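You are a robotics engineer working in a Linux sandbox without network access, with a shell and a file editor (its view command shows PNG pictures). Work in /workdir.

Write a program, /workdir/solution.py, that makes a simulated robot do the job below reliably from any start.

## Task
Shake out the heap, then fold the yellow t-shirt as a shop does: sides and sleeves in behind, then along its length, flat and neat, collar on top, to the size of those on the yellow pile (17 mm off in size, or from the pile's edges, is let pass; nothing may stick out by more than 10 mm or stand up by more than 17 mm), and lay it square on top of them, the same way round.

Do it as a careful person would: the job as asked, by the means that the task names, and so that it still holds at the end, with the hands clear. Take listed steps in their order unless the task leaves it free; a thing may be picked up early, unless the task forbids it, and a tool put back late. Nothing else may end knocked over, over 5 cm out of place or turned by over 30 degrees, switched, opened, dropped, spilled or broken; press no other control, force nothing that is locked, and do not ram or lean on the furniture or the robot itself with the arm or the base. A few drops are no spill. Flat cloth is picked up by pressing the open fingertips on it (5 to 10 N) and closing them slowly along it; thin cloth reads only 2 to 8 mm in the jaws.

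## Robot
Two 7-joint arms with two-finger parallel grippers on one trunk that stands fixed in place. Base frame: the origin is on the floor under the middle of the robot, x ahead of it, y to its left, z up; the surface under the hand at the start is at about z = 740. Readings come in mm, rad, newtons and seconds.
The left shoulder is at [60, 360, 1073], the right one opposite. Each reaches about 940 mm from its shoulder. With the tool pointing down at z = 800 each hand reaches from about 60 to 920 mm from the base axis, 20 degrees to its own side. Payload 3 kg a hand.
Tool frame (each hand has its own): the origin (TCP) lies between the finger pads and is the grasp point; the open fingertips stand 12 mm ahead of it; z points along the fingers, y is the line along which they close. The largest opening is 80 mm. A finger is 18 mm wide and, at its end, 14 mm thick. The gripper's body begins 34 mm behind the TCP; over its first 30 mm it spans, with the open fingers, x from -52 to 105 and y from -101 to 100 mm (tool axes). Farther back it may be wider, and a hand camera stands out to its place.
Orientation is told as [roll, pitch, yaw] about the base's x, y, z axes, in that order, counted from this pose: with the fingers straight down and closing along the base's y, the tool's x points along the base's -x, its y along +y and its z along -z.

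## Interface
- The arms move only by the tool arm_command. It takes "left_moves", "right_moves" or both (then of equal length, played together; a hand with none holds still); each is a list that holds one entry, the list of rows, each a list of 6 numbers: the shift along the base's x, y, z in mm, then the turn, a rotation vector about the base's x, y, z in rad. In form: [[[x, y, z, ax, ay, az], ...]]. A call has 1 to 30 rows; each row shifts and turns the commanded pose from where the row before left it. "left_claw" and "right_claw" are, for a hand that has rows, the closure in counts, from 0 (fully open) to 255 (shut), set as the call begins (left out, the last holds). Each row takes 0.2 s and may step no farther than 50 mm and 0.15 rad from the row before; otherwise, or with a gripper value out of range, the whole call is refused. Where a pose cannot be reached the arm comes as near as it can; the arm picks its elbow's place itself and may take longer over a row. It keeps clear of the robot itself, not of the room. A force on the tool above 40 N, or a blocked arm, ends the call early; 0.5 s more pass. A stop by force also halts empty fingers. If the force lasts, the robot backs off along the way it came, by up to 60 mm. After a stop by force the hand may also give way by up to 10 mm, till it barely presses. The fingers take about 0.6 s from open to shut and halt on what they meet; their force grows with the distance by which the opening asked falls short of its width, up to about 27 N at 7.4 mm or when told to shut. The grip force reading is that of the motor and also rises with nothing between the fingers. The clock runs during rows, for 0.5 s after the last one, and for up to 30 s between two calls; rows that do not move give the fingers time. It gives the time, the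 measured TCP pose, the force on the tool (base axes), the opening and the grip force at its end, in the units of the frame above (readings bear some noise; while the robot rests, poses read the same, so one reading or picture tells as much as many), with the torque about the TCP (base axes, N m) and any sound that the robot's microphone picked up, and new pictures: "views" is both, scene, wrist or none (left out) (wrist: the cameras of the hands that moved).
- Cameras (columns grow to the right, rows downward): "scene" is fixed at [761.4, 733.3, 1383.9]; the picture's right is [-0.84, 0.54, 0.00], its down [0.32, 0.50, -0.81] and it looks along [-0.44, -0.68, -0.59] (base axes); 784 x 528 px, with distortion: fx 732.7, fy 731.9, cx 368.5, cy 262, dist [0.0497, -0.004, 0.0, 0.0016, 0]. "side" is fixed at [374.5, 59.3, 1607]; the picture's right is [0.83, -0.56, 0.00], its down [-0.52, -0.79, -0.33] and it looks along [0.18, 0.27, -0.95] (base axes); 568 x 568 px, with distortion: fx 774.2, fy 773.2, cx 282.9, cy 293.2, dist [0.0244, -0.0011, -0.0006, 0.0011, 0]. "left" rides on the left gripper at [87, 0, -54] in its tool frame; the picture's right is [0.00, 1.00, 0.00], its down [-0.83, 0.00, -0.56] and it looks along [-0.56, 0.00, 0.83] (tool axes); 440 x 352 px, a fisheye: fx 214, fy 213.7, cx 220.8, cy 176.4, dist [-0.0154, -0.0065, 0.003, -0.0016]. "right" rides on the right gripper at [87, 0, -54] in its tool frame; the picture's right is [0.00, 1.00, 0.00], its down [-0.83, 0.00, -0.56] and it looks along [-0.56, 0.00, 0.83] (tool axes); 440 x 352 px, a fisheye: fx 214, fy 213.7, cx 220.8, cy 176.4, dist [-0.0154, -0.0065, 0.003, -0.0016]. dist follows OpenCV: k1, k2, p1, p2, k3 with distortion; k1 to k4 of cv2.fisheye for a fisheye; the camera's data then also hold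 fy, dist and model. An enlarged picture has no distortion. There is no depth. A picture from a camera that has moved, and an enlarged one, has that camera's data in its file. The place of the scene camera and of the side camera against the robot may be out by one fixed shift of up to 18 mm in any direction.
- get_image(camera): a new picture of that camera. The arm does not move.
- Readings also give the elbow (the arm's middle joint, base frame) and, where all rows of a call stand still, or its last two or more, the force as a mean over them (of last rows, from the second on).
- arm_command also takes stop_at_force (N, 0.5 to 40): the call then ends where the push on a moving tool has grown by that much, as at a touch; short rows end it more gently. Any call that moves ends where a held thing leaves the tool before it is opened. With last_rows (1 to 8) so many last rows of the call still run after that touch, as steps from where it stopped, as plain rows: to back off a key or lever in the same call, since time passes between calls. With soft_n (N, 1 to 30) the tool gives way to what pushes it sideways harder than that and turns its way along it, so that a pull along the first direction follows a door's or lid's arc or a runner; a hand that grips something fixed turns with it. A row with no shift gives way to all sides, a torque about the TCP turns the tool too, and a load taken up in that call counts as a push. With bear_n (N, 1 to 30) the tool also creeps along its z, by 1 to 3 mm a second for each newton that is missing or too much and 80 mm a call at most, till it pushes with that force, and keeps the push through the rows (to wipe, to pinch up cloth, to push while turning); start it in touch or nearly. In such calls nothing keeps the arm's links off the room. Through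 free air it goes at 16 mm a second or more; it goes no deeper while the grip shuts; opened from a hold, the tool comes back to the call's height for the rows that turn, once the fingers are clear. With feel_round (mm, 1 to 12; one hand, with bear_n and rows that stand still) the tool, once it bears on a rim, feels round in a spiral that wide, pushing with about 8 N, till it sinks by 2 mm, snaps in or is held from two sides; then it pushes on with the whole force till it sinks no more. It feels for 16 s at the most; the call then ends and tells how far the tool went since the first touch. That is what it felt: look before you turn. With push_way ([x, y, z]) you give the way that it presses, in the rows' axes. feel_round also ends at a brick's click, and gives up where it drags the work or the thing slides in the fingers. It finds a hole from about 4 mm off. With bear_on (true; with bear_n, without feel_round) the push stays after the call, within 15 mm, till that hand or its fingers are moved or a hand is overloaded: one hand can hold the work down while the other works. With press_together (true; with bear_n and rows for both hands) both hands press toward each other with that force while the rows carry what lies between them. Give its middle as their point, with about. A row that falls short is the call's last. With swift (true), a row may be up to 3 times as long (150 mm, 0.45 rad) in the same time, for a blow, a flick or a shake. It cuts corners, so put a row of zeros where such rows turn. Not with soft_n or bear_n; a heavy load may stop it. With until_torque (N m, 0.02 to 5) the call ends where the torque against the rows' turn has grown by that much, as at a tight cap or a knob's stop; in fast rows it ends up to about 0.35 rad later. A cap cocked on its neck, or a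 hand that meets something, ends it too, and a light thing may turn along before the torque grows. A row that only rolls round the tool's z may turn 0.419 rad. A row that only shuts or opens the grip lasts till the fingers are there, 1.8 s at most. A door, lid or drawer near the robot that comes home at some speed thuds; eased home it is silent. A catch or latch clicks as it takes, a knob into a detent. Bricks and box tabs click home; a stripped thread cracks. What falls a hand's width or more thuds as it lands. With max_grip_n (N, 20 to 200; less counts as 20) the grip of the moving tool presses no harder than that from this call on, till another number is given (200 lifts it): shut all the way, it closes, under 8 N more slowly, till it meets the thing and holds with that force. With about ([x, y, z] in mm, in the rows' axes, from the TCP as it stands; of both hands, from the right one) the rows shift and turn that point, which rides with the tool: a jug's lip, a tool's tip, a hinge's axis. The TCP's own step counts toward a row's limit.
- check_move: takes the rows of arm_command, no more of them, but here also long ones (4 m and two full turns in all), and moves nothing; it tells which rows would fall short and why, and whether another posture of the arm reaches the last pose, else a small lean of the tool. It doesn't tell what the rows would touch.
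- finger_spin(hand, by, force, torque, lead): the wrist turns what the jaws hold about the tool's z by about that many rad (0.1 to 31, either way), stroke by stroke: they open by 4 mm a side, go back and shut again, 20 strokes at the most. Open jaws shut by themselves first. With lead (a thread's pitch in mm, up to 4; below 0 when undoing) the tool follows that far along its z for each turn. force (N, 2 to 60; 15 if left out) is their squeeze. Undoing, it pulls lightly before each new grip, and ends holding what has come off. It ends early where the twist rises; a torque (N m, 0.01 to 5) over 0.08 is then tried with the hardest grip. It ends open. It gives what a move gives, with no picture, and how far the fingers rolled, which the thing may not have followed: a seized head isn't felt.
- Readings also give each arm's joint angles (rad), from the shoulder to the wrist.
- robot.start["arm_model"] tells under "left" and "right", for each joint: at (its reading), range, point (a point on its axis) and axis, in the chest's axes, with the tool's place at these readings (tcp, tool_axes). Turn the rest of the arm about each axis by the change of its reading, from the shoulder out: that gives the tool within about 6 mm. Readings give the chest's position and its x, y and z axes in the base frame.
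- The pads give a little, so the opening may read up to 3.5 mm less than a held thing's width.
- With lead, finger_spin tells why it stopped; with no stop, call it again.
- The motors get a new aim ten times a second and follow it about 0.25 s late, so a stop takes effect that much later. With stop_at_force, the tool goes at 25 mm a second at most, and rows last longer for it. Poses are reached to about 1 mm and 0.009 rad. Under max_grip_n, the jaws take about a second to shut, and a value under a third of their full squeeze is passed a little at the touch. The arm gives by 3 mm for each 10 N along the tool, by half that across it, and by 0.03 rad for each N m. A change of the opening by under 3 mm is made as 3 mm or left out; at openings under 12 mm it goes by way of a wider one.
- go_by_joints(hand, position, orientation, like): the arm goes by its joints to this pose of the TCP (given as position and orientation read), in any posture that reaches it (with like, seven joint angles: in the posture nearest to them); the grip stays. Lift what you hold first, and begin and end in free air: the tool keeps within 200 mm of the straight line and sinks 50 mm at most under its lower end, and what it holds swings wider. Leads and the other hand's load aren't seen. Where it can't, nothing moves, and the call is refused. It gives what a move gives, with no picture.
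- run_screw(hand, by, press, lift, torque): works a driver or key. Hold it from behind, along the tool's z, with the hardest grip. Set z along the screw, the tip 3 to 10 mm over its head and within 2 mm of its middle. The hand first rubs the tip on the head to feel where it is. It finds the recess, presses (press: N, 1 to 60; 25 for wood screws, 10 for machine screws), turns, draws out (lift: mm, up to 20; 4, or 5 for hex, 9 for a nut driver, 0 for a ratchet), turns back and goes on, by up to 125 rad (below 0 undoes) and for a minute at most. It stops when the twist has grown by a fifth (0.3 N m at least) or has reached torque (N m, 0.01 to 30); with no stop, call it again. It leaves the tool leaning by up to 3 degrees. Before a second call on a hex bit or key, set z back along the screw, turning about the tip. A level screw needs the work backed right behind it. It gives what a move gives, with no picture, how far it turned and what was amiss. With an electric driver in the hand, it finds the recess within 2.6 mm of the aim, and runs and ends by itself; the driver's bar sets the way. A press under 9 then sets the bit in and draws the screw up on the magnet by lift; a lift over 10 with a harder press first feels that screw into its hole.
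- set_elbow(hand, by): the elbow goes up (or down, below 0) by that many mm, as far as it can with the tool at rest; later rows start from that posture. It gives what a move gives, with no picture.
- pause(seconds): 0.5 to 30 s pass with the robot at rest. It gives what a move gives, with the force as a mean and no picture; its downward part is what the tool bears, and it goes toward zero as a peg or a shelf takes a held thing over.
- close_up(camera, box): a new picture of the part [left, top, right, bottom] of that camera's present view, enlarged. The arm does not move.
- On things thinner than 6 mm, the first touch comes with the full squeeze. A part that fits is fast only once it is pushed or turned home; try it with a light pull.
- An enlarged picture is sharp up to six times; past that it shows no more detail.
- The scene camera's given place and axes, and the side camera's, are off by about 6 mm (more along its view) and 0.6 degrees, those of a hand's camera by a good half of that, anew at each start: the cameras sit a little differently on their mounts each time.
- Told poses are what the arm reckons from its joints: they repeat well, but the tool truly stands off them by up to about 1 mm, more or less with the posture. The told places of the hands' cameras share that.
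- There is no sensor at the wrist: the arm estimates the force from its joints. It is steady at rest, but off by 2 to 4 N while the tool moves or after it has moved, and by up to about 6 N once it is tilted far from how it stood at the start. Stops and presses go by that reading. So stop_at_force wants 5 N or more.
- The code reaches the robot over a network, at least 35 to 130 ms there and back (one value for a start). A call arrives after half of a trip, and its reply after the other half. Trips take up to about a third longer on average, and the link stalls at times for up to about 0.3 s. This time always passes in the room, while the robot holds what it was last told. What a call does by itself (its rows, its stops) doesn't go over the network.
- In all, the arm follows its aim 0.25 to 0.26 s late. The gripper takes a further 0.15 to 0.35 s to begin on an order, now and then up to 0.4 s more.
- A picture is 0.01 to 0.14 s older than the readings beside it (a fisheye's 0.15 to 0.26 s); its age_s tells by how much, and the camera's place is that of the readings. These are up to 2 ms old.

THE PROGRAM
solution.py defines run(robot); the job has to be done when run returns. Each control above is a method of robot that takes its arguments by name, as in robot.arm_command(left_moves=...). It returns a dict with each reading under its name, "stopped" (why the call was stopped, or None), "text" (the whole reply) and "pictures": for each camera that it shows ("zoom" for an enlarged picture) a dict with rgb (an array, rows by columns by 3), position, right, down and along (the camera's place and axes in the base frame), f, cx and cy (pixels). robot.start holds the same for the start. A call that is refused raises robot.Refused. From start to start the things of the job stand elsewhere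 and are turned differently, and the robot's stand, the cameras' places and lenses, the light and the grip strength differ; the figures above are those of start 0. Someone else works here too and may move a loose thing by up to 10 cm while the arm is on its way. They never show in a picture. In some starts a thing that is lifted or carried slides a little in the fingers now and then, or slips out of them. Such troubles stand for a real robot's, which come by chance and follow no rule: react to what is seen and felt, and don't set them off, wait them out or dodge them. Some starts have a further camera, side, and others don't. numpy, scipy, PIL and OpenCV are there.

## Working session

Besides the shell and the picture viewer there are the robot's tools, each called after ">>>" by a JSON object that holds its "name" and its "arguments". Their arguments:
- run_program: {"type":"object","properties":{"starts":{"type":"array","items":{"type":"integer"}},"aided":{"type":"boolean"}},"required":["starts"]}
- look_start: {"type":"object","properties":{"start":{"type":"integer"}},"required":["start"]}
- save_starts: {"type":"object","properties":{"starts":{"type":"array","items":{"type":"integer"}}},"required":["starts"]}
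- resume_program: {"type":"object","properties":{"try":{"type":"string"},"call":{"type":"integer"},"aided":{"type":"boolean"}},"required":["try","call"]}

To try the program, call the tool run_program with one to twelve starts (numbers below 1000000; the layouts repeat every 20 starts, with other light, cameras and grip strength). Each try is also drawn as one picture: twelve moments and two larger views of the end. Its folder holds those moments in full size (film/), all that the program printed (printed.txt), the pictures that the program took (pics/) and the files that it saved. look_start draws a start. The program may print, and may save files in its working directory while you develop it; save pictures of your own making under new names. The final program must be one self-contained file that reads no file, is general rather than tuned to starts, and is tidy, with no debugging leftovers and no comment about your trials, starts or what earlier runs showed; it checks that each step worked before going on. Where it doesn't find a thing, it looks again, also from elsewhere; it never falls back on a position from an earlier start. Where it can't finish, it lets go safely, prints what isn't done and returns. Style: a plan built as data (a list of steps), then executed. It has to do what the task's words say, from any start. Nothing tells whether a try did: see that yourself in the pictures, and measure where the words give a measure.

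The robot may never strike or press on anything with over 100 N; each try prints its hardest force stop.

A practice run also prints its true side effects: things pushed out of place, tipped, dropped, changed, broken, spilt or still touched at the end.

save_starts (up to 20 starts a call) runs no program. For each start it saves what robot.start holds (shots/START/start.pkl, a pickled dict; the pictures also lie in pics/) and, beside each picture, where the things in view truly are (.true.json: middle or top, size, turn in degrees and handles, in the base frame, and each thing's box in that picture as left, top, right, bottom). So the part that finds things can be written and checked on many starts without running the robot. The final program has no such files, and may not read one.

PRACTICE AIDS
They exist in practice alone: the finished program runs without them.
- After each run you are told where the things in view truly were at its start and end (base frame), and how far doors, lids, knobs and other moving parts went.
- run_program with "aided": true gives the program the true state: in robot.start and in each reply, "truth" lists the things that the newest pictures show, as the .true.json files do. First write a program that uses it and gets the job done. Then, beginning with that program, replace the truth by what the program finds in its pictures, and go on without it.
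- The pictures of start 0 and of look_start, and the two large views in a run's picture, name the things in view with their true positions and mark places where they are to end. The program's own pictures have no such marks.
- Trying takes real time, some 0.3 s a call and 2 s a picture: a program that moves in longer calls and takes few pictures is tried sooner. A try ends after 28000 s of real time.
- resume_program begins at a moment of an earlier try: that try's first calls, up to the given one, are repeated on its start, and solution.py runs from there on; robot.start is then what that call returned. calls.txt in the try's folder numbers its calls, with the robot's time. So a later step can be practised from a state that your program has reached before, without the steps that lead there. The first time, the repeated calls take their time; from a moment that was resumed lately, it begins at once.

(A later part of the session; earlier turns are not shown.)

View /workdir/tmp/m.png

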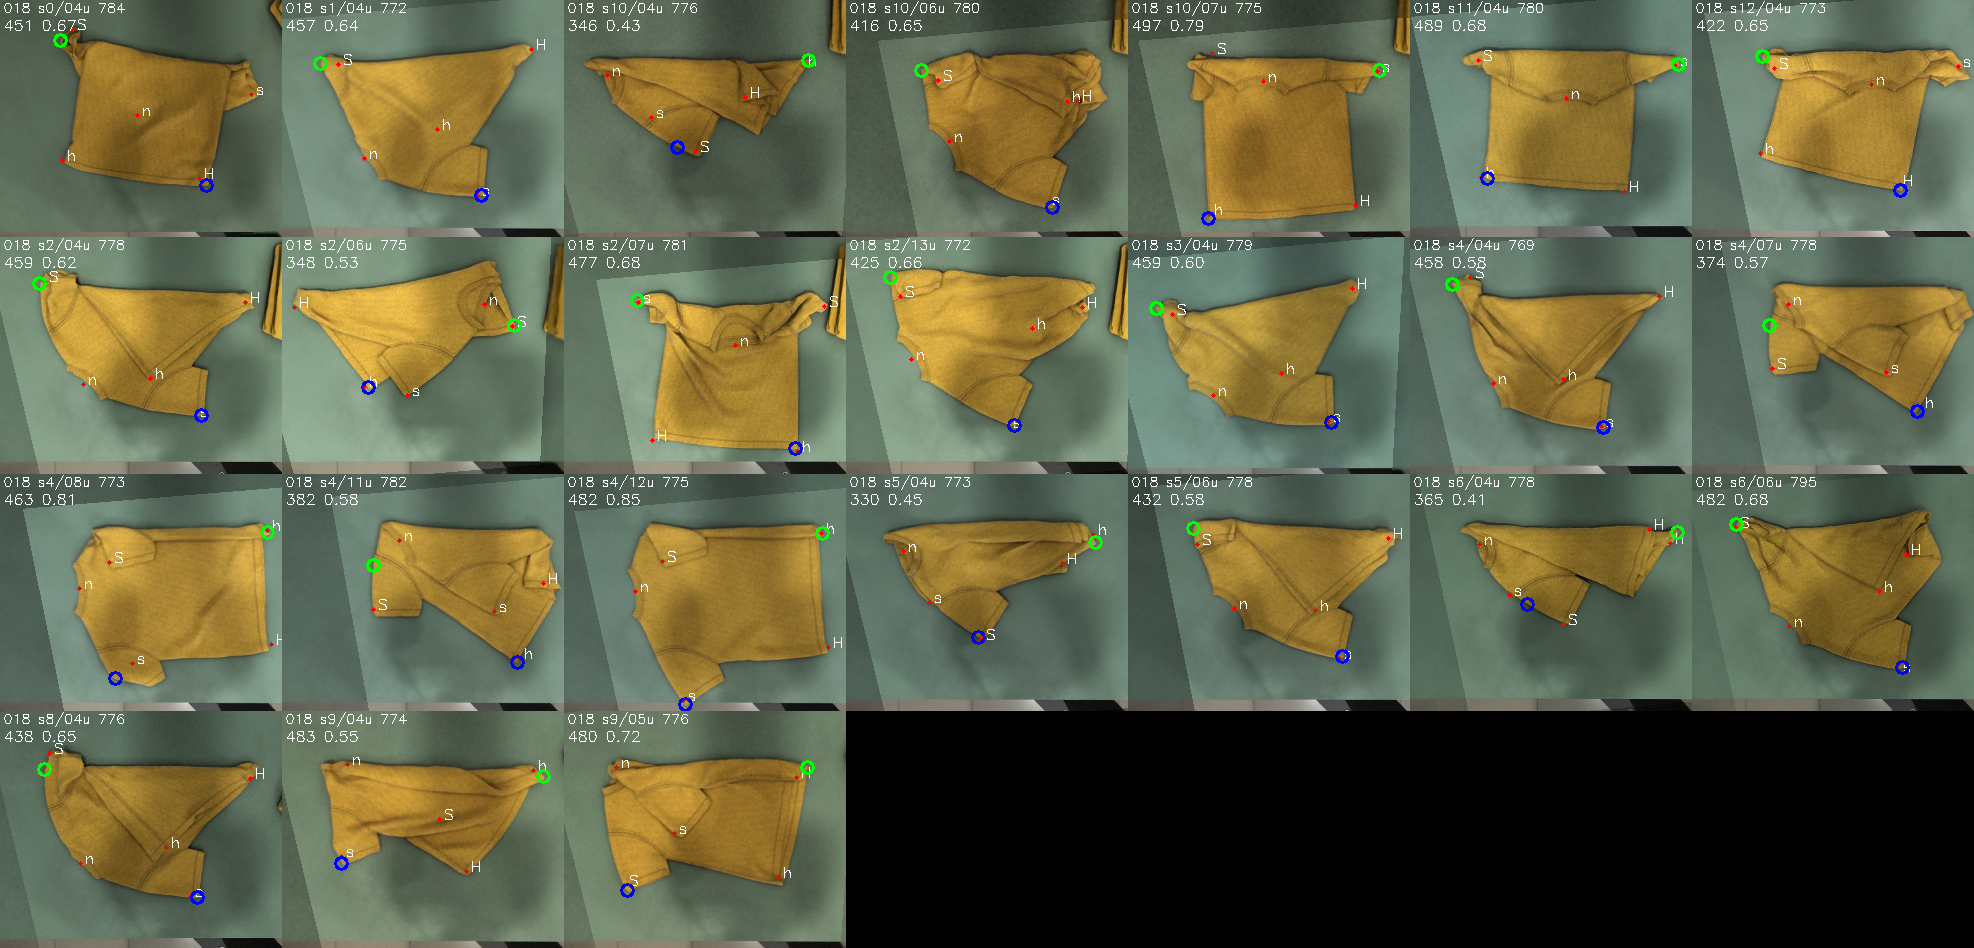

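```bash
cd /workdir && cat core.py
```

```text
"""Shakes out a t-shirt, folds it as a shop does and lays it on the pile.

Lengths are in mm and angles in degrees. Cloth is taken by closing the fingertips along it, and
the left hand's camera looks down on the result after every move.
"""
import cv2
import numpy as np
from scipy.optimize import least_squares
from scipy.spatial import cKDTree
from scipy.spatial.transform import Rotation

HANDS = ("left", "right")
SIDE = {"left": 1, "right": -1}
SHOULDER = {"left": np.array([60.0, 360.0, 1073.0]), "right": np.array([60.0, -360.0, 1073.0])}
DOWN = np.diag([-1.0, 1.0, -1.0])
STILL = [0.0] * 6
TABLE = 740.0
TABLE_EDGE = 246.0
CLOTH = TABLE + 3
PILE_TOP = TABLE + 42
PILE_RIM = PILE_TOP - 8
PINCH_Z = TABLE + 14.3


class Trouble(Exception):
    """A step did not work."""


def need(ok, why):
    if not ok:
        raise Trouble(why)


# ---------------------------------------------------------------- plane geometry

def unit(v):
    return np.asarray(v, float) / max(np.linalg.norm(v), 1e-9)


def apart(a, b):
    return np.linalg.norm(np.subtract(a, b), axis=-1)


def heading(degrees):
    return np.array([np.cos(np.radians(degrees)), np.sin(np.radians(degrees))])


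def azimuth(v):
    v = np.asarray(v)
    return np.degrees(np.arctan2(v[..., 1], v[..., 0]))


def left_of(v):
    return np.array([-v[1], v[0]])


def wrap(degrees, about=0.0, period=360.0):
    return about + (degrees - about + period / 2) % period - period / 2


def at(xy, z):
    xy = np.asarray(xy, float)
    return np.concatenate([xy, np.full(xy.shape[:-1] + (1,), float(z))], -1)


class Frame:
    """Place of a shape on the table: v runs along it, u to its right."""

    def __init__(self, origin, along):
        self.origin, self.v = np.asarray(origin, float), unit(along)
        self.u = -left_of(self.v)

    def world(self, uv):
        return self.origin + np.asarray(uv, float) @ [self.u, self.v]

    def local(self, xy):
        return (np.asarray(xy, float) - self.origin) @ np.array([self.u, self.v]).T


def mirrored(half):
    half = np.array(half, float)
    return np.vstack([half, half[::-1] * [-1, 1]])


def evenly(polygon, step):
    ring = np.vstack([polygon, polygon[:1]])
    run = np.r_[0, np.cumsum(apart(ring[1:], ring[:-1]))]
    s = np.arange(0, run[-1], step)
    return np.stack([np.interp(s, run, ring[:, k]) for k in range(2)], -1)


def area(outline):
    return cv2.contourArea(outline.astype(np.float32), True)


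def middle(outline):
    m = cv2.moments(outline.astype(np.float32))
    return np.array([m["m10"], m["m01"]]) / m["m00"]


SHIRT = mirrored([[161, 0], [161, 258], [198, 250], [250, 322], [135, 395], [56, 430], [50, 442], [25, 433]])
BODY = np.array([p for p in evenly(SHIRT, 8.0) if p[1] < 235 or abs(p[0]) < 130])
FOLDED = mirrored([[30, -115], [78, -111], [86, -103], [91, 20], [91, 78], [84, 87], [58, 93], [48, 104], [25, 96]])


# ---------------------------------------------------------------- arms

def radius(hand, xy):
    return apart(xy, SHOULDER[hand][:2])


def outward(hand, xy):
    return unit(np.asarray(xy) - SHOULDER[hand][:2])


def leaned(lean):
    """Rotation that leans fingers pointing down toward a level vector, by its length in degrees."""
    return Rotation.from_rotvec(np.radians([lean[1], -lean[0], 0.0])).as_matrix()


def wrist_reach(hand, p, fingers):
    out = at(outward(hand, p[:2]), 0.0)
    side = unit(out - fingers * (out @ fingers))
    return np.linalg.norm(p - 210 * fingers - 88 * side - SHOULDER[hand])


def pose(hand, xy, z, yaw, lean=(0.0, 0.0)):
    """Tool pose; the fingers lean as far as a distant or a cramped place calls for."""
    p, out = at(xy, z), outward(hand, xy)
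    cramped = np.clip((280 - radius(hand, xy)) / 3.5, 0, 20) * np.clip((1000 - z) / 150, 0, 1)
    for extra in range(0, 42, 2):
        tilt = leaned(np.asarray(lean) + (extra - cramped) * out)
        if wrist_reach(hand, p, -tilt[:, 2]) < 703:
            break
    return p, tilt @ Rotation.from_euler("z", yaw, degrees=True).as_matrix() @ DOWN


def easy_yaw(hand, xy, line, turn=0.0):
    """The yaw with the jaws closing along line that leaves the wrist most room for a later turn."""
    return wrap(azimuth(line) - 90, azimuth(outward(hand, xy)) - 45 * SIDE[hand] - turn / 2, 180)


def counts(opening):
    return int(round(255 * (1 - opening / 80)))


def difference(a, b):
    return np.r_[b[0] - a[0], Rotation.from_matrix(b[1] @ a[1].T).as_rotvec()]


def spaced(stations, step):
    """Evenly timed stations along a list of them, the first left out. A station is {hand: pose}."""
    legs = [{h: difference(a[h], b[h]) for h in b} for a, b in zip(stations, stations[1:])]
    cost = [max(max(np.linalg.norm(d[:3]) / step, np.linalg.norm(d[3:]) / 0.13, 1e-6) for d in leg.values())
            for leg in legs]
    clock = np.r_[0, np.cumsum(cost)]
    out = []
    for t in np.linspace(0, clock[-1], int(np.ceil(clock[-1])) + 1)[1:]:
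        i = min(np.searchsorted(clock, t, side="right") - 1, len(cost) - 1)
        part = (t - clock[i]) / cost[i]
        out.append({h: (stations[i][h][0] + part * d[:3],
                        Rotation.from_rotvec(part * d[3:]).as_matrix() @ stations[i][h][1])
                    for h, d in legs[i].items()})
    return out


def chain(model, angles):
    """Tool place, tool axes and elbow place at these joint angles, in the chest's axes."""
    turn, shift, joints = np.eye(3), np.zeros(3), []
    for axis, point, by in zip(model["axis"], np.array(model["point"]), np.subtract(angles, model["at"])):
        joints.append(turn @ point + shift)
        step = cv2.Rodrigues(unit(axis) * by)[0]
        turn, shift = turn @ step, shift + turn @ (point - step @ point)
    return turn @ model["tcp"] + shift, turn @ np.transpose(model["tool_axes"]), joints[3]


def posture(model, hand, goal, swing):
    """Joint angles for a tool pose with the elbow up and swung outward by about swing mm."""
    chest = at((0, 0), SHOULDER[hand][2])
    out = outward(hand, goal[0][:2])
    elbow = SHOULDER[hand] + at(SIDE[hand] * swing * left_of(out), 300.0)
    low, high = np.transpose(model["range"]) + [[0.08], [-0.08]]

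    def errors(angles):
        p, axes, e = chain(model, angles)
        return np.r_[p + chest - goal[0], 150 * (axes - goal[1]).ravel(), 0.03 * (e + chest - elbow)]

    seeds = [[-np.radians(azimuth(out) + SIDE[hand] * aside), 0.4, -np.radians(SIDE[hand] * aside), 2.0, 0, 0.8,
              SIDE[hand] * roll] for aside in (5, 50) for roll in (-2.3, 0.7)]
    fits = (least_squares(errors, np.clip(s, low, high), bounds=(low, high), max_nfev=40) for s in seeds)
    return min(fits, key=lambda r: r.cost).x


class Arms:
    """Moves the hands along poses and checks that they arrive."""

    def __init__(self, robot):
        self.robot = robot
        self.state = robot.start

    def now(self, hand):
        turn = Rotation.from_euler("xyz", self.state[hand + "_orientation"]).as_matrix()
        return np.array(self.state[hand + "_position"], float), turn @ DOWN

    def play(self, rows, opening=None, **options):
        """Runs each hand's rows; False if they were cut short."""
        if opening is not None:
            options.update({h + "_claw": counts(opening) for h in rows})
        for first in range(0, len(next(iter(rows.values()))), 30):
            moves = {h + "_moves": [[list(map(float, r)) for r in rs[first:first + 30]]] for h, rs in rows.items()}
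            self.state = self.robot.arm_command(**moves, **options)
            if self.state["stopped"] or "out of reach" in self.state["text"]:
                return False
        return True

    def miss(self, station):
        gaps = [difference(self.now(h), p) for h, p in station.items()]
        return max(np.linalg.norm(d[:3]) + 100 * np.linalg.norm(d[3:]) for d in gaps)

    def move(self, *legs, **options):
        """Each leg is (stations, mm per row). True if the hands got to the last station."""
        hands = list(legs[0][0][0])
        path = [{h: self.now(h) for h in hands}]
        for stations, step in legs:
            path += spaced([path[-1], *stations], step)
        for _ in range(4):
            rows = {h: [difference(a[h], b[h]) for a, b in zip(path, path[1:])] for h in hands}
            if self.play(rows, **options) or self.state["stopped"]:
                break
            k = min(int(np.argmin([self.miss(s) for s in path])) + 1, len(path) - 1)
            here = {h: self.now(h) for h in hands}
            path = [here, *spaced([here, path[k]], 40), *path[k + 1:]]
        return self.miss(path[-1]) < 30

    def travel(self, hand, goal, swing=0.0):
        """Takes an empty hand through free air to a pose, in a posture with room to work."""
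        if self.miss({hand: goal}) < 5:
            return True
        angles = posture(self.robot.start["arm_model"][hand], hand, goal, swing)
        turn = Rotation.from_matrix(goal[1] @ DOWN).as_euler("xyz")
        try:
            self.state = self.robot.go_by_joints(hand=hand, position=goal[0].tolist(), orientation=turn.tolist(),
                                                 like=angles.tolist())
        except self.robot.Refused:
            return self.move(([{hand: goal}], 48))
        return self.miss({hand: goal}) < 30

    def grip(self, hands, opening):
        self.play({h: [STILL] for h in hands}, opening)

    def holds(self, hands):
        return all(0.5 < self.state[h + "_opening"] < 25 for h in hands)

    def rise(self, hands, z=900.0, **options):
        self.move(([{h: (at(self.now(h)[0][:2], max(z, self.now(h)[0][2])), self.now(h)[1]) for h in hands}], 45),
                  **options)

    def let_go(self):
        """Opens the hands, lower down if they still hold cloth, and takes them up."""
        for hand in HANDS:
            if self.state[hand + "_opening"] < 70:
                p, axes = self.now(hand)
                if self.holds([hand]) and p[2] > 870:
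                    self.move(([{hand: (at(p[:2], 870), axes)}], 40))
                self.grip([hand], 50)
        self.rise(HANDS, 930)
        self.grip(HANDS, 80)


# ---------------------------------------------------------------- sight

CELL = 2.0
ORIGIN = np.array([TABLE_EDGE - 4, -200.0])
GRID = np.stack(np.meshgrid(np.arange(ORIGIN[0], 980, CELL), np.arange(ORIGIN[1], 860, CELL), indexing="ij"), -1)


def project(camera, points):
    d = np.asarray(points, float) - camera["position"]
    x, y, z = d @ camera["right"], d @ camera["down"], d @ camera["along"]
    if camera.get("model") == "fisheye":
        r = np.hypot(x, y) + 1e-9
        angle = np.arctan2(r, z)
        scale = angle * np.polyval([*camera["dist"][::-1], 1.0], angle ** 2) / r
    else:
        scale = 1 / np.maximum(z, 1.0)
    return np.stack([x * scale * camera["f"] + camera["cx"],
                     y * scale * camera.get("fy", camera["f"]) + camera["cy"]], -1)


class View:
    """A wide picture and enlarged parts of it, read on level planes."""

    def __init__(self, picture, mount):
        self.axes = np.array([picture["right"], picture["down"], picture["along"]])
        self.eye = picture["position"] + mount @ self.axes
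        self.pictures = []
        self.add(picture)

    def add(self, picture):
        self.pictures.append(dict(picture, position=self.eye))

    def colours(self, xy, z):
        out = np.zeros(xy.shape[:-1] + (3,), np.float32)
        for picture in self.pictures:
            uv = project(picture, at(xy, z)).astype(np.float32)
            size = np.array(picture["rgb"].shape[1::-1])
            inside = np.all((uv >= 1) & (uv <= size - 2), -1)
            out[inside] = cv2.remap(np.asarray(picture["rgb"], np.float32), uv, None, cv2.INTER_LINEAR)[inside]
        return out

    def yellow(self, z):
        r, g, b = np.moveaxis(cv2.GaussianBlur(self.colours(GRID, z), (0, 0), 0.7) + 4, -1, 0)
        return (((r - b) > 0.3 * (r + b)) & (r > 0.98 * g)).astype(np.uint8)

    def dips(self, lines, gap):
        """For each of a row of lines on the cloth, how much darker it is than those gap lines away."""
        shade = np.log(self.colours(lines, CLOTH)[..., :2].sum(-1) + 8)
        return np.median((shade[2 * gap:] + shade[:-2 * gap]) / 2 - shade[gap:-gap], axis=1)


def filled(polygon):
    mask = np.zeros(GRID.shape[:2], np.uint8)
    return cv2.fillPoly(mask, [np.round((polygon - ORIGIN) / CELL)[:, ::-1].astype(np.int32)], 1)


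def outlines(mask, least=4000):
    """The large patches of a mask as smooth counter-clockwise outlines, a point every 2 mm."""
    fine = cv2.resize(cv2.GaussianBlur(mask.astype(np.float32), (0, 0), 0.8), None, fx=2, fy=2) > 0.45
    found = []
    for c in cv2.findContours(fine.astype(np.uint8), cv2.RETR_EXTERNAL, cv2.CHAIN_APPROX_NONE)[0]:
        ring = (c[:, 0, ::-1] - 0.5) * CELL / 2 + ORIGIN
        if abs(area(ring)) > least:
            ring = ring if area(ring) > 0 else ring[::-1]
            found.append(evenly(np.mean([np.roll(ring, k, 0) for k in range(-2, 3)], 0), 2.0))
    return found


def refit(frame, points, outline):
    """The frame moved a little, so that these of its points lie on the outline, and their gaps."""
    tree, centre = cKDTree(outline), points.mean(0)
    start = frame.world(centre)

    def moved(x):
        turned = Frame(start + x[:2] - 100, heading(azimuth(frame.v) + x[2] - 100))
        return Frame(turned.world(-centre), turned.v)

    fit = least_squares(lambda x: tree.query(moved(x).world(points))[0], [100.0] * 3, loss="cauchy", f_scale=4.0,
                        diff_step=4e-3, max_nfev=30)
    return moved(fit.x), fit.fun


def fit_shape(points, outline):
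    """The frame in which the points of a shape lie best on an outline, and their gaps."""
    inside = filled(outline)
    depth = cv2.distanceTransform(inside, cv2.DIST_L2, 3)
    gap = np.minimum(depth + cv2.distanceTransform(1 - inside, cv2.DIST_L2, 3), 8)
    places = np.argwhere(depth[::4, ::4] >= min(35, depth[::4, ::4].max())) * 4
    centre, tries = (points.min(0) + points.max(0)) / 2, []
    for angle in range(0, 360, 6):
        ring = np.round(Frame((0, 0), heading(angle)).world(points[::2] - centre) / CELL).astype(int)
        cells = np.clip(places[:, None] + ring, 0, np.array(gap.shape) - 1)
        cost = gap[cells[..., 0], cells[..., 1]].mean(1)
        placed = Frame(ORIGIN + CELL * places[np.argmin(cost)], heading(angle))
        tries.append((cost.min(), Frame(placed.world(-centre), placed.v)))
    fits = [refit(frame, points, outline) for _, frame in sorted(tries, key=lambda t: t[0])[:6]]
    return min(fits, key=lambda fit: np.log1p((fit[1] / 4) ** 2).sum())


def flank(frame, outline, side, v):
    """How far the outline reaches to one side of the frame's axis at v."""
    local = frame.local(outline)
    near = np.abs(local[:, 1] - v) < 4
    return (side * local[near, 0]).max() if near.any() else 0.0


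def end(frame, outline, way, u):
    """The v at which the outline ends, one way along the frame, at u."""
    local = frame.local(outline)
    near = np.abs(local[:, 0] - u) < max(4, np.abs(local[:, 0] - u).min() + 1)
    return way * (way * local[near, 1]).max()


def extreme(outline, way):
    return outline[np.argmax(outline @ way)]


def pointing(outline, tip):
    """The way in which a tip of the outline points."""
    i = int(np.argmin(apart(outline, tip)))
    way = unit(outline[(i + 20) % len(outline)] - outline[i - 20])
    return -left_of(way)


def corners(outline):
    turn = wrap(azimuth(np.roll(outline, -18, 0) - outline) - azimuth(outline - np.roll(outline, 18, 0)))
    peak = np.max([np.roll(turn, k) for k in range(-12, 13)], 0)
    return np.flatnonzero((turn == peak) & (turn > 45))


def find_hem(view, outline):
    """Frame at the middle of a hem that lies flat, v into the shirt, or None."""
    found, count = [], len(outline)
    for i in corners(outline):
        for j in corners(outline):
            width = apart(outline[i], outline[j])
            if not 260 < width < 350:
                continue
            frame = Frame((outline[i] + outline[j]) / 2, left_of(outline[j] - outline[i]))
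            edge = outline[(i + np.arange((j - i) % count)) % count]
            sides = frame.local(outline[np.array([i - 40, i - 75, j + 40, j + 75]) % count])
            skew = np.abs(np.abs(sides[:, 0]) - width / 2) / np.maximum(sides[:, 1], 1)
            if np.abs(frame.local(edge)[:, 1]).max() < 28 and skew.max() < 0.7:
                stitch = view.dips(edge[12:-12] + np.arange(6, 34)[:, None, None] * frame.v, 6).max()
                found.append((stitch, frame))
                print("hem?", frame.origin, int(azimuth(frame.v)), int(width), skew, round(stitch, 3))
    stitch, frame = max(found, key=lambda f: f[0], default=(0, None))
    return frame if stitch > P["stitch"] else None


def neckline(view, shirt):
    """How clearly the deep neckline of the shirt's front shows."""
    u = np.linspace(-32, 32, 33)
    arcs = np.stack([np.stack([u, v + u ** 2 / 75], -1) for v in np.arange(358, 402, 0.5)])
    return view.dips(shirt.world(arcs), 8).max()


def clearance(pile, points):
    """Distance of points from the pile."""
    return np.linalg.norm(np.maximum(np.abs(pile.local(points)) - [100, 120], 0), axis=-1)
```

```bash
cd /workdir && cat logic.py
```

```text
# ---------------------------------------------------------------- the job

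class Job:
    """What is known so far."""

    def __init__(self, robot):
        self.robot, self.arms = robot, Arms(robot)
        self.pile = None            # middle of the pile's top shirt, v toward its collar
        self.place = None           # where the shirt is to lie for folding
        self.shirt = None           # middle of the shirt's hem, v toward its collar
        self.view = self.outline = None
        self.mount = np.zeros(3)    # how far the camera sits from its told place, in its own axes
        self.misses = 0             # pinches in a row that closed on nothing

    def look(self, centre, z=1170.0, turned=False):
        """Takes a picture from straight above a place."""
        out, way = outward("left", centre), -1 if turned else 1
        for back in range(0, 300, 20):
            eye = pose("left", centre + (85 * way - back) * out, z, azimuth(out) - 180 * turned, -20 * way * out)
            if turned or eye[1][:2, 2] @ out < -np.sin(np.radians(19 - back / 8)):
                break
        if min(self.arms.now(h)[0][2] for h in HANDS) < 875 or min(self.arms.state[h + "_opening"] for h in HANDS) < 70:
            self.arms.rise(HANDS, 880, opening=80)
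        self.arms.travel("right", pose("right", (330, -170), 1000, 30))
        need(self.arms.travel("left", eye), "the camera could not be brought over the table")
        self.view = View(self.robot.get_image(camera="left")["pictures"]["left"], self.mount)

    def enlarge(self, points, z):
        wide = self.view.pictures[0]
        uv, size = project(wide, at(points, z)), np.array(wide["rgb"].shape[1::-1])
        side = min(np.ptp(uv, axis=0).max() + 16, size.min() - 2)
        centre = np.clip((uv.min(0) + uv.max(0)) / 2, side / 2, size - side / 2)
        box = [int(x) for x in (*(centre - side / 2), *(centre + side / 2))]
        self.view.add(self.robot.close_up(camera="left", box=box)["pictures"]["zoom"])

    def beside_pile(self, z):
        """Outlines of the yellow cloth that is not the pile."""
        box = self.pile.world([[u, v] for u in (-112, 112) for v in (-132, 132)])
        eye = self.view.eye
        top = eye[:2] + (box - eye[:2]) * (eye[2] - z) / (eye[2] - PILE_TOP)
        hidden = cv2.convexHull(np.vstack([box, top]).astype(np.float32))[:, 0]
        return outlines(self.view.yellow(z) * (1 - filled(hidden)), 7000)

    def see_shirt(self, centre=(520, 400), z=1170.0, plane=CLOTH):
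        for spot in (centre, (450, 250), (600, 550)):
            self.look(np.array(spot, float), z)
            if self.beside_pile(plane):
                self.enlarge(max(self.beside_pile(plane), key=area), plane)
                self.outline = max(self.beside_pile(plane), key=area)
                return
        raise Trouble("the shirt is not in sight")

    def free_y(self):
        """The y beyond which the table is clear of the pile."""
        return max(self.pile.world([[u, v] for u in (-100, 100) for v in (-120, 120)])[:, 1].max(), 110)


def piles_in_view(job):
    fits = [fit_shape(evenly(FOLDED, 6.0), o) for o in outlines(job.view.yellow(PILE_RIM), 20000)]
    return sorted(((np.mean(gaps < 6), frame) for frame, gaps in fits), key=lambda f: -f[0])


def measure_pile(job, guess, turned=False):
    job.look(guess, 1080, turned)
    job.enlarge([guess + 190 * heading(a) for a in range(0, 360, 45)], PILE_RIM)
    for share, frame in piles_in_view(job):
        print("pile?", frame.origin, round(azimuth(frame.v), 1), round(share, 2))
        if share > 0.72 and apart(frame.origin, guess) < 140:
            job.pile = frame
            return True
    return False


def find_pile(job):
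    if job.pile is not None:
        return
    for spot in ((600, 130), (650, -30), (520, 400)):
        job.look(np.array(spot, float))
        if any(measure_pile(job, frame.origin) for _, frame in piles_in_view(job)):
            return set_camera(job)
    raise Trouble("the pile was not found")


def set_camera(job):
    """Seen with the hand turned half round, the pile is off by as much the other way."""
    first, axes = job.pile, job.view.axes
    if measure_pile(job, first.origin, turned=True) and apart(job.pile.origin, first.origin) < 25:
        shift = (job.pile.origin - first.origin) / 2
        job.mount = axes @ at(shift, 0)
        job.pile = Frame(first.origin + shift, first.v + job.pile.v)
        print("mount", job.mount)


def room(place, pile):
    """Margins by which a shirt in this place is clear and every grip on it is within reach."""
    edge = place.world(evenly(SHIRT, 25.0))
    hem, sleeve, start, finish = place.world([[-147, 14], [-235, 305], [-64, 10], [-64, 415]])
    return np.array([clearance(pile, edge).min() - 15, edge[:, 0].min() - TABLE_EDGE,
                     785 - radius("right", hem), 860 - radius("right", start), 860 - radius("right", finish),
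                     radius("left", sleeve) - 255, radius("left", finish) - 225,
                     785 - radius("left", place.world([147, 14]))])


def choose_place(pile):
    def shortfall(x):
        return np.r_[np.maximum(30 - room(Frame(x[:2], -heading(x[2])), pile), 0), 0.2 * (x[2] + 28)]

    x = least_squares(shortfall, [700.0, 310.0, -28.0], diff_step=1e-3).x
    return Frame(x[:2], -heading(x[2]))


# ---------------------------------------------------------------- pinching

def reachable(job, left, right):
    return (225 < radius("left", left) < 850 and radius("right", right) < 850 and radius("left", right) > 200
            and apart(left, right) > 220 and -15 < wrap(azimuth(left - right), 90) < 200
            and min(left[0], right[0]) > TABLE_EDGE and clearance(job.pile, [left, right]).min() > 10)


def closing_line(hand, xy, line):
    """Where the fingers have to lean, they close across the lean, so that both tips bear."""
    upright = pose(hand, xy, PINCH_Z, 0)[1][2, 2] < -0.9995
    return line if upright else left_of(outward(hand, xy))


def pinch(job, grips, opening, z=PINCH_Z, creep=None):
    """Takes cloth with each hand; grips is {hand: (place, yaw, lean)}.

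    While they close, the hands move on by creep, {hand: shift}, so that the inner finger stands still.
    """
    arms, hands = job.arms, list(grips)

    def level(above):
        station = {}
        for hand, (xy, yaw, lean) in grips.items():
            upright = -pose(hand, xy, z, yaw, lean)[1][2, 2]
            lift = 12 * (upright - 1) + 7 * np.sqrt(max(1 - upright ** 2, 0))
            station[hand] = pose(hand, xy, z + lift - 0.6 * min(job.misses, 2) + above, yaw, lean)
        return station

    for hand, (p, axes) in level(135).items():
        aside = unit(p - level(135)[hands[hands.index(hand) - 1]][0]) * 40
        swing = {"left": 170, "right": 60}[hand] * (len(hands) - 1)
        need(arms.travel(hand, (p + aside, axes), swing), "a hand could not get over the cloth")
    arms.move(([level(50), level(14)], 40), ([level(0)], 8), opening=opening)
    need(arms.miss(level(0)) < 12, "a hand could not get to the cloth")
    if creep is None:
        arms.grip(hands, 0)
    else:
        arms.play({h: [[*creep[h] / 2, 0, 0, 0, 0]] * 2 + [STILL] * 2 for h in hands}, 0)
    job.misses = 0 if arms.holds(hands) else job.misses + 1
    need(arms.holds(hands), "the fingers closed on nothing")


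class Pair:
    """Both hands holding cloth, moved as the ends of a bar."""

    def __init__(self, job, left, right, lines, final, opening=52, z=PINCH_Z, vee=0.0, creep=None):
        self.arms = job.arms
        self.centre, self.width = (left + right) / 2, apart(left, right)
        self.angle = wrap(azimuth(left - right), 90)
        self.yaw, grips = {}, {}
        for hand, xy, line in zip(HANDS, (left, right), lines):
            if vee:
                self.yaw[hand] = self.angle - 90 - 90 * SIDE[hand]
            else:
                self.yaw[hand] = easy_yaw(hand, xy, closing_line(hand, xy, line), final - self.angle)
            grips[hand] = xy, self.yaw[hand], -SIDE[hand] * vee * heading(self.angle)
        self.vee = vee
        pinch(job, grips, opening, z, creep and dict(zip(HANDS, creep)))
        if creep:
            left, right = left + creep[0], right + creep[1]
            self.centre, self.width = (left + right) / 2, apart(left, right)

    def station(self, centre, z, angle=None, lean=(0.0, 0.0)):
        angle = self.angle if angle is None else angle
        return {h: pose(h, centre + s * self.width / 2 * heading(angle), z, self.yaw[h] + angle - self.angle,
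                        np.asarray(lean) - s * self.vee * heading(angle)) for h, s in SIDE.items()}

    def go(self, *legs):
        need(self.arms.move(*legs), "the hands were stopped on their way")
        need(self.arms.holds(HANDS), "the cloth slipped out of a hand")

    def hoist(self, centre, z, angle):
        way = [self.station(self.centre + (centre - self.centre) * f, 830 + (z - 830) * min(1, 1.25 * f),
                            self.angle + (angle - self.angle) * f) for f in np.linspace(0, 1, 7)]
        self.go((way, 48))

    def stretch(self, widest, angle):
        rows = int((widest - self.width) / 10)
        if rows > 0:
            self.arms.play({h: [[*(5 * s * heading(angle)), 0, 0, 0, 0]] * rows for h, s in SIDE.items()},
                           stop_at_force=6)
            taut = bool(self.arms.state["stopped"])
            self.width = apart(self.arms.now("left")[0], self.arms.now("right")[0]) - 15 * taut

    def shake(self, way):
        swing = np.r_[70 * way, -40, 0, 0, 0]
        self.arms.play({h: [swing, -swing] * 2 for h in HANDS}, swift=True)

    def lay(self, finish, way, length, angle, z):
        """Lowers the hanging cloth while the hands move along way, so that it trails behind them."""
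        path = [(-length - 70, length + 40), (10 - length, length - 30), (10 - 0.7 * length, 0.6 * length),
                (-90, 65), (0, z - TABLE)]
        stations = [self.station(finish + along * way, TABLE + height, angle) for along, height in path]
        self.go((stations[:1], 48), (stations[1:], 40))

    def release(self, opening=46):
        self.arms.play({h: [STILL, STILL, [0, 0, 30, 0, 0, 0], [0, 0, 45, 0, 0, 0], [0, 0, 48, 0, 0, 0]]
                        for h in HANDS}, opening)

    def ends(self):
        return [self.arms.now(h)[0][:2] for h in HANDS]


def tip_grip(job, tip):
    way = pointing(job.outline, tip)
    return tip - (16 + 13 * min(job.misses, 3)) * way, left_of(way)


def take_tips(job, left, right, final):
    places, lines = zip(*(tip_grip(job, tip) for tip in (left, right)))
    return Pair(job, *places, lines, final)


def tips_reachable(job, left, right):
    return reachable(job, *(tip_grip(job, tip)[0] for tip in (left, right)))


# ---------------------------------------------------------------- shaking out

def draw_out(job, xy, line, z=PINCH_Z):
    """Shakes the shirt with one hand and draws it out on the table."""
    arms = job.arms
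    yaw = easy_yaw("left", xy, closing_line("left", xy, line))
    pinch(job, {"left": (xy, yaw, (0, 0))}, 52, z)
    first, last = np.array([470, job.free_y() + 60]), np.array([520, job.free_y() + 480])

    def way(*points):
        return [{"left": pose("left", p, height, yaw)} for p, height in points]

    need(arms.move((way((xy, z + 145), (first + [10, 70], 1290)), 48)), "the shirt could not be lifted")
    arms.play({"left": [[0, 0, -100, 0, 0, 0], [0, 0, 100, 0, 0, 0]] * 2}, swift=True)
    need(arms.holds(["left"]), "the shirt slipped out of the hand")
    path = [(first + (last - first) * f, height) for f, height in ((0, 1190), (0.25, 1030), (0.65, 850), (1, 765))]
    need(arms.move((way(*path), 48)), "the shirt could not be laid down")
    arms.grip(["left"], 60)
    return [last]


def hang(job, tip):
    return draw_out(job, *tip_grip(job, tip))


def spread(job, left, right):
    """Shakes the shirt by two tips and lays it with these tips away from the robot."""
    pair = take_tips(job, left, right, 90)
    widest = min(pair.width + 70, 480)
    centre = np.array([390, job.free_y() + 35 + widest / 2])
    pair.hoist(centre, 1190, 90)
    pair.stretch(widest, 90)
    pair.shake(heading(0))
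    pair.lay(np.array([610, job.free_y() + 35 + pair.width / 2]), heading(0), 320, 90, 775)
    pair.release()
    return pair.ends()


def trail_hem(job, left, right):
    """Shakes the shirt by its sleeves and lays it with the hem away from the robot."""
    place = job.place
    angle = wrap(azimuth(place.u), 90)
    pair = take_tips(job, left, right, angle)
    pair.hoist(place.world([0, 150]), 1130, angle)
    pair.stretch(min(pair.width + 90, 470), angle)
    pair.shake(place.v)
    pair.lay(place.world([0, 325]), place.v, 305, angle, 765)
    pair.release()
    return pair.ends()


def hem_grips(job, hem):
    ends = [extreme(job.outline[np.abs(hem.local(job.outline)[:, 1]) < 60], s * hem.u - hem.v) for s in (1, -1)]
    along = unit(ends[0] - ends[1])
    du, dv = np.array(P["lay"][:2]) + 5 * min(job.misses, 2)
    return [p - du * s * along + dv * left_of(along) for p, s in zip(ends, (1, -1))]


def lay_flat(job, left, right):
    """Shakes the shirt by the corners of its hem and lays it in its place."""
    place = job.place
    angle = wrap(azimuth(place.u), 90)
    along = unit(left - right)
    du, dv, slant, w, creep, more = P["lay"]
    lines = [-s * np.cos(np.radians(slant)) * along + np.sin(np.radians(slant)) * left_of(along) for s in (1, -1)]
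    pair = Pair(job, left, right, lines, angle, w, creep=[line * creep for line in lines] if creep else None)
    pair.width += more
    pair.hoist(place.world([0, 370]), 1215, angle)
    pair.shake(place.v)
    pair.lay(place.world([0, 15]), -place.v, 425, angle, 757)
    pair.release(50)
    return pair.ends()


def lies_flat(job):
    """Frame of the shirt if it lies spread out whole, else None."""
    if area(job.outline) < 0.78 * area(SHIRT):
        return None
    frame, gaps = fit_shape(BODY, job.outline)
    print("flat?", frame.origin, round(azimuth(frame.v)), round(np.mean(gaps < 10), 2), round(np.mean(gaps < 18), 2))
    return frame if np.mean(gaps < 18) > 0.85 else None


def face_up(job, shirt):
    collar = Frame(shirt.world([0, end(shirt, job.outline, 1, 0) - 433]), shirt.v)
    job.enlarge(collar.world([[-80, 330], [80, 330], [-80, 450], [80, 450]]), CLOTH)
    return neckline(job.view, collar) > P["neck"]


def sleeves(job, frame):
    """The outermost tips of the sleeves, the one at the frame's right first."""
    upper = job.outline[frame.local(job.outline)[:, 1] > 190]
    if len(upper) < 10:
        return []
    return [extreme(upper, s * frame.u + 0.15 * frame.v) for s in (1, -1)]


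def next_move(job, done, ends):
    """The move that opens the shirt further, with its grips; None once it lies ready for folding.

    done lists the moves since the shirt was last a heap, and ends where the last one let go.
    """
    outline, options, last = job.outline, [], done[-1] if done else None

    def either(move, tips):
        for left, right in sorted((tips, tips[::-1]), key=lambda t: t[1][1]) if tips else ():
            if tips_reachable(job, left, right):
                options.append((move, left, right))

    def farthest(point):
        free = outline[(clearance(job.pile, outline) > 20) & (outline[:, 0] > TABLE_EDGE)
                       & (np.abs(radius("left", outline) - 535) < 315)]
        need(len(free), "the shirt is out of reach")
        return free[np.argmax(apart(free, point))]

    shirt = lies_flat(job)
    if last is lay_flat:
        if shirt is not None and face_up(job, shirt):
            return hang, sleeves(job, shirt)[1]
        if shirt is not None and room(shirt, job.pile).min() > -15:
            job.shirt = shirt
            return None
        if done[-3:] == [lay_flat, trail_hem, lay_flat]:
            return hang, farthest(job.place.world([-250, 0]))
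        either(trail_hem, sleeves(job, shirt or job.place))

    hem = find_hem(job.view, outline)
    if hem is not None and reachable(job, *hem_grips(job, hem)):
        options.append((lay_flat, *hem_grips(job, hem)))
    for frame in (shirt, hem):
        if frame is not None:
            either(trail_hem, sleeves(job, frame))

    tip = farthest(middle(outline))
    if last is hang:
        first = farthest(farthest(ends[0]))
        tip = farthest(first)
        if apart(first, tip) > 300:
            either(spread, [first, tip])
    elif last is not None:
        way = unit(ends[0] - ends[1])
        held = [extreme(outline[apart(outline, p) < apart(outline, p).min() + 55], s * way)
                for p, s in zip(ends, (1, -1))]
        remote = np.abs((outline - held[0]) @ left_of(way))
        remote = np.where(remote > 0.8 * remote.max(), remote + np.maximum(*(apart(outline, p) for p in held)), 0)
        tip = outline[np.argmax(remote * (clearance(job.pile, outline) > 20))]
        if area(outline) > 0.5 * area(SHIRT) and len(done) < 5:
            for kept in sorted(held, key=lambda p: -apart(p, tip)):
                either(trail_hem if apart(kept, tip) > 400 else spread, [kept, tip])
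    return options[0] if options else (hang, tip)


def shake_out(job):
    done, ends = [], None
    for _ in range(P["moves"]):
        job.see_shirt()
        job.place = choose_place(job.pile)
        choice = next_move(job, done, ends)
        if choice is None:
            return
        move, *grips = choice
        print("MOVE", move.__name__, *grips, "area", round(area(job.outline) / area(SHIRT), 2))
        try:
            ends = move(job, *grips)
            done = [hang] if move is hang else done + [move]
        except Trouble as trouble:
            print("Trying again:", trouble)
            job.arms.let_go()
            done = done if 0 < job.misses < 3 else []
    raise Trouble("the shirt did not come to lie flat")


# ---------------------------------------------------------------- folding

def fold_over(job, start, finish, z1, opening):
    """Turns cloth over with the left hand, along an arch."""
    arms, way = job.arms, unit(finish - start)
    yaw = easy_yaw("left", start, way)
    creep = way * opening / 2
    pinch(job, {"left": (start, yaw, (0, 0))}, opening, creep={"left": creep})
    job.robot.get_image(camera="left")
    start = start + creep
    height = P["peak"] * apart(start, finish) / 2
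    arch = [{"left": pose("left", start + (finish - start) * (1 - np.cos(t)) / 2,
                          PINCH_Z + (z1 - PINCH_Z) * t / np.pi + height * np.sin(t), yaw, -way * P["tout"] * t / np.pi)}
            for t in np.linspace(0, np.pi, 11)[1:]]
    need(arms.move((arch, 30)) and arms.holds(["left"]), "the cloth slipped out of the hand")
    arms.play({"left": [STILL, [*(way * 12), 10, 0, 0, 0], [*(way * 5), 45, 0, 0, 0]]}, 30)


def profile(job, side, places):
    return np.array([flank(job.shirt, job.outline, side, v) for v in places])


def fold_side(job, side):
    for part in P["parts"]:
        shirt, outline = job.shirt, job.outline
        if part == "h":
            v = end(shirt, outline, -1, side * 130) + P["hv"]
            u = flank(shirt, outline, side, v) - P["hd"]
            half, rise, z1, span, aim = P["hhalf"], -5, 763, (40, 90, 140), 83
        elif part == "b":
            u = 155
            v = end(shirt, outline, 1, side * u) - 22
            half, rise, z1, span, aim = P["bhalf"], 0, 768, (260, 310, 360), 91
        else:
            if "b" in P["parts"] and profile(job, side, np.arange(230, 390, 10)).max() < 125:
                continue
            local = shirt.local(outline)
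            local = local[(local[:, 1] > 200) & (local[:, 1] < 380)]
            v = np.clip(local[np.argmax(side * local[:, 0]), 1] - 10, 280, 305)
            u = flank(shirt, outline, side, v) - P["sd"]
            half, rise, z1, span, aim = P["shalf"][side < 0], 12, 768 if side > 0 else 774, (260, 310, 360), 91
        if side < 0:
            half += np.clip(0.7 * (aim - profile(job, 1, span).mean()), -8, 8)
        print("fold", side, part, round(u), round(v), "half", round(half))
        still = shirt.local(outline)[::3]
        still = still[(side * still[:, 0] < 65) | ((part == "h") & (still[:, 1] > 410))]
        fold_over(job, shirt.world([side * u, v]), shirt.world([side * (2 * half - u), v + rise]), z1, P["w"])
        job.see_shirt(shirt.world([0, 220]), 1130)
        job.shirt = refit(shirt, still, job.outline)[0]
        print("prof", *[np.round(profile(job, s, (15, 40, 80, 120, 160, 200, 240, 280, 320, 360, 390))).astype(int)
                        for s in (1, -1)], "moved", shirt.local(job.shirt.world([[0, 0], [0, 430]])).ravel())
    need(profile(job, side, np.arange(30, 390, 20)).max() < 140, "a side is not folded in")


def pat(job, hand, frame, places, z):
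    """Presses the cloth flat with the open fingertips."""
    yaw = easy_yaw(hand, frame.world(places[0]), frame.u)
    stations = [{hand: pose(hand, frame.world(p), z + above, yaw)} for p in places for above in (42, 0, 42)]
    need(job.arms.travel(hand, pose(hand, frame.world(places[0]), z + 110, yaw)), "a hand could not get over the cloth")
    job.arms.move((stations[:1], 40), opening=56)
    for k in range(0, len(stations), 3):
        job.arms.move((stations[k:k + 1], 45), (stations[k + 1:k + 2], 16))
        job.arms.move((stations[k + 2:k + 3], 45))


def fold_length(job):
    shirt, outline, places = job.shirt, job.outline, np.arange(30, 390, 20)
    axis = np.polyfit(places, (profile(job, 1, places) - profile(job, -1, places)) / 2, 1)
    strip = Frame(shirt.world([axis[1], 0]), shirt.v + axis[0] * shirt.u)
    crease = strip.local(outline)[:, 1].max() - P["len"]
    starts = [end(strip, outline, -1, u) + d for u, d in zip((63, -63), P["ld"])]
    left, right = strip.world([[63, starts[0]], [-63, starts[1]]])
    start = np.mean(starts)
    first, last = strip.world([0, start + 22]), strip.world([0, 2 * crease - start])
    pair = Pair(job, left, right, [strip.v] * 2, 0, 44, P["lz"], 8, [22 * strip.v] * 2)
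    pair.width += 6
    arch = []
    for t in np.linspace(0, np.pi, 11)[1:]:
        pair.vee = 8 + 10 * t / np.pi
        arch.append(pair.station(first + (last - first) * (1 - np.cos(t)) / 2, 757 + 23 * t / np.pi + 140 * np.sin(t)))
    pair.go((arch, 30))
    job.arms.grip(HANDS, 36)
    off = [pair.station(last + 10 * strip.v, 792), pair.station(last + 10 * strip.v, 840)]
    pair.width += 110
    job.arms.move(([*off, pair.station(last - 30 * strip.v, 890)], 30))
    job.see_shirt(strip.world([0, crease + 110]), 1080, TABLE + 12)
    local = strip.local(job.outline)
    print("packet in strip frame", local.min(0), local.max(0), "crease", round(crease), "collar", round(crease + P["len"]))
    job.shirt = Frame(middle(job.outline), strip.v)
    print("packet", np.ptp(job.shirt.local(job.outline), axis=0), [profile(job, s, np.arange(-90, 90, 25)) for s in (1, -1)])


def stack(job):
    packet, outline, places = job.shirt, job.outline, np.arange(-80, 70, 10)
    shift = np.median(profile(job, 1, places) - profile(job, -1, places)) / 2
    left, right = [packet.world([shift + u, end(packet, outline, -1, shift + u) + 10]) for u in (64, -64)]
    need(measure_pile(job, job.pile.origin), "the pile is not where it was")
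    pile = job.pile
    angle = wrap(azimuth(pile.v) + 90, 90)
    pair = Pair(job, left, right, [packet.v] * 2, angle, 50, 759.5, 8)
    finish = pile.world([0, -114 + P["cend"]])
    up, over, z = pair.centre + 150 * packet.v, finish + 245 * pile.v, PILE_TOP + 255
    lift = [pair.station(pair.centre + along * packet.v, height) for along, height in ((20, 810), (110, 920))]
    lift += [pair.station(up + (over - up) * f, z, pair.angle + (angle - pair.angle) * f) for f in np.linspace(0, 1, 5)]
    pair.go((lift, 30))
    path = ((205, 210, 5), (115, 125, 12), (40, 53, 20), (0, 30, 25))
    pair.go(([pair.station(finish + along * pile.v, PILE_TOP + height, angle, lean * pile.v)
              for along, height, lean in path], 25))
    job.arms.play({h: [STILL, [*(-15 * pile.v), 10, 0, 0, 0], [*(-10 * pile.v), 45, 0, 0, 0]] for h in HANDS}, 40)
    job.arms.play({h: [[*(-20 * s * pile.u), 30, 0, 0, 0]] * 3 for h, s in SIDE.items()})


def inspect(job):
    job.look(job.pile.origin, 1060)
    job.enlarge([job.pile.origin + 190 * heading(a) for a in range(0, 360, 45)], PILE_TOP)
    outline = min(outlines(job.view.yellow(PILE_TOP + 10)), key=lambda o: apart(middle(o), job.pile.origin))
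    local = job.pile.local(outline)
    print("final", local.min(0), local.max(0))


PLAN = [
    ("find the pile", find_pile, ()),
    ("shake the shirt out and lay it face down", shake_out, ()),
    ("fold in the first side and sleeve", fold_side, (1,)),
    ("fold in the second side and sleeve", fold_side, (-1,)),
    ("fold the shirt along its length", fold_length, ()),
    ("lay it on the pile, collar on top", stack, ()),
    ("check that it lies square", inspect, ()),
]


def run(robot):
    job = Job(robot)
    for _ in range(P["attempts"]):
        for done, (words, step, arguments) in enumerate(PLAN):
            try:
                step(job, *arguments)
            except Trouble as trouble:
                print(f"Could not {words}: {trouble}.")
                job.arms.let_go()
                break
        else:
            return
    print("Not done:", "; ".join(words for words, _, _ in PLAN[done:]))
```

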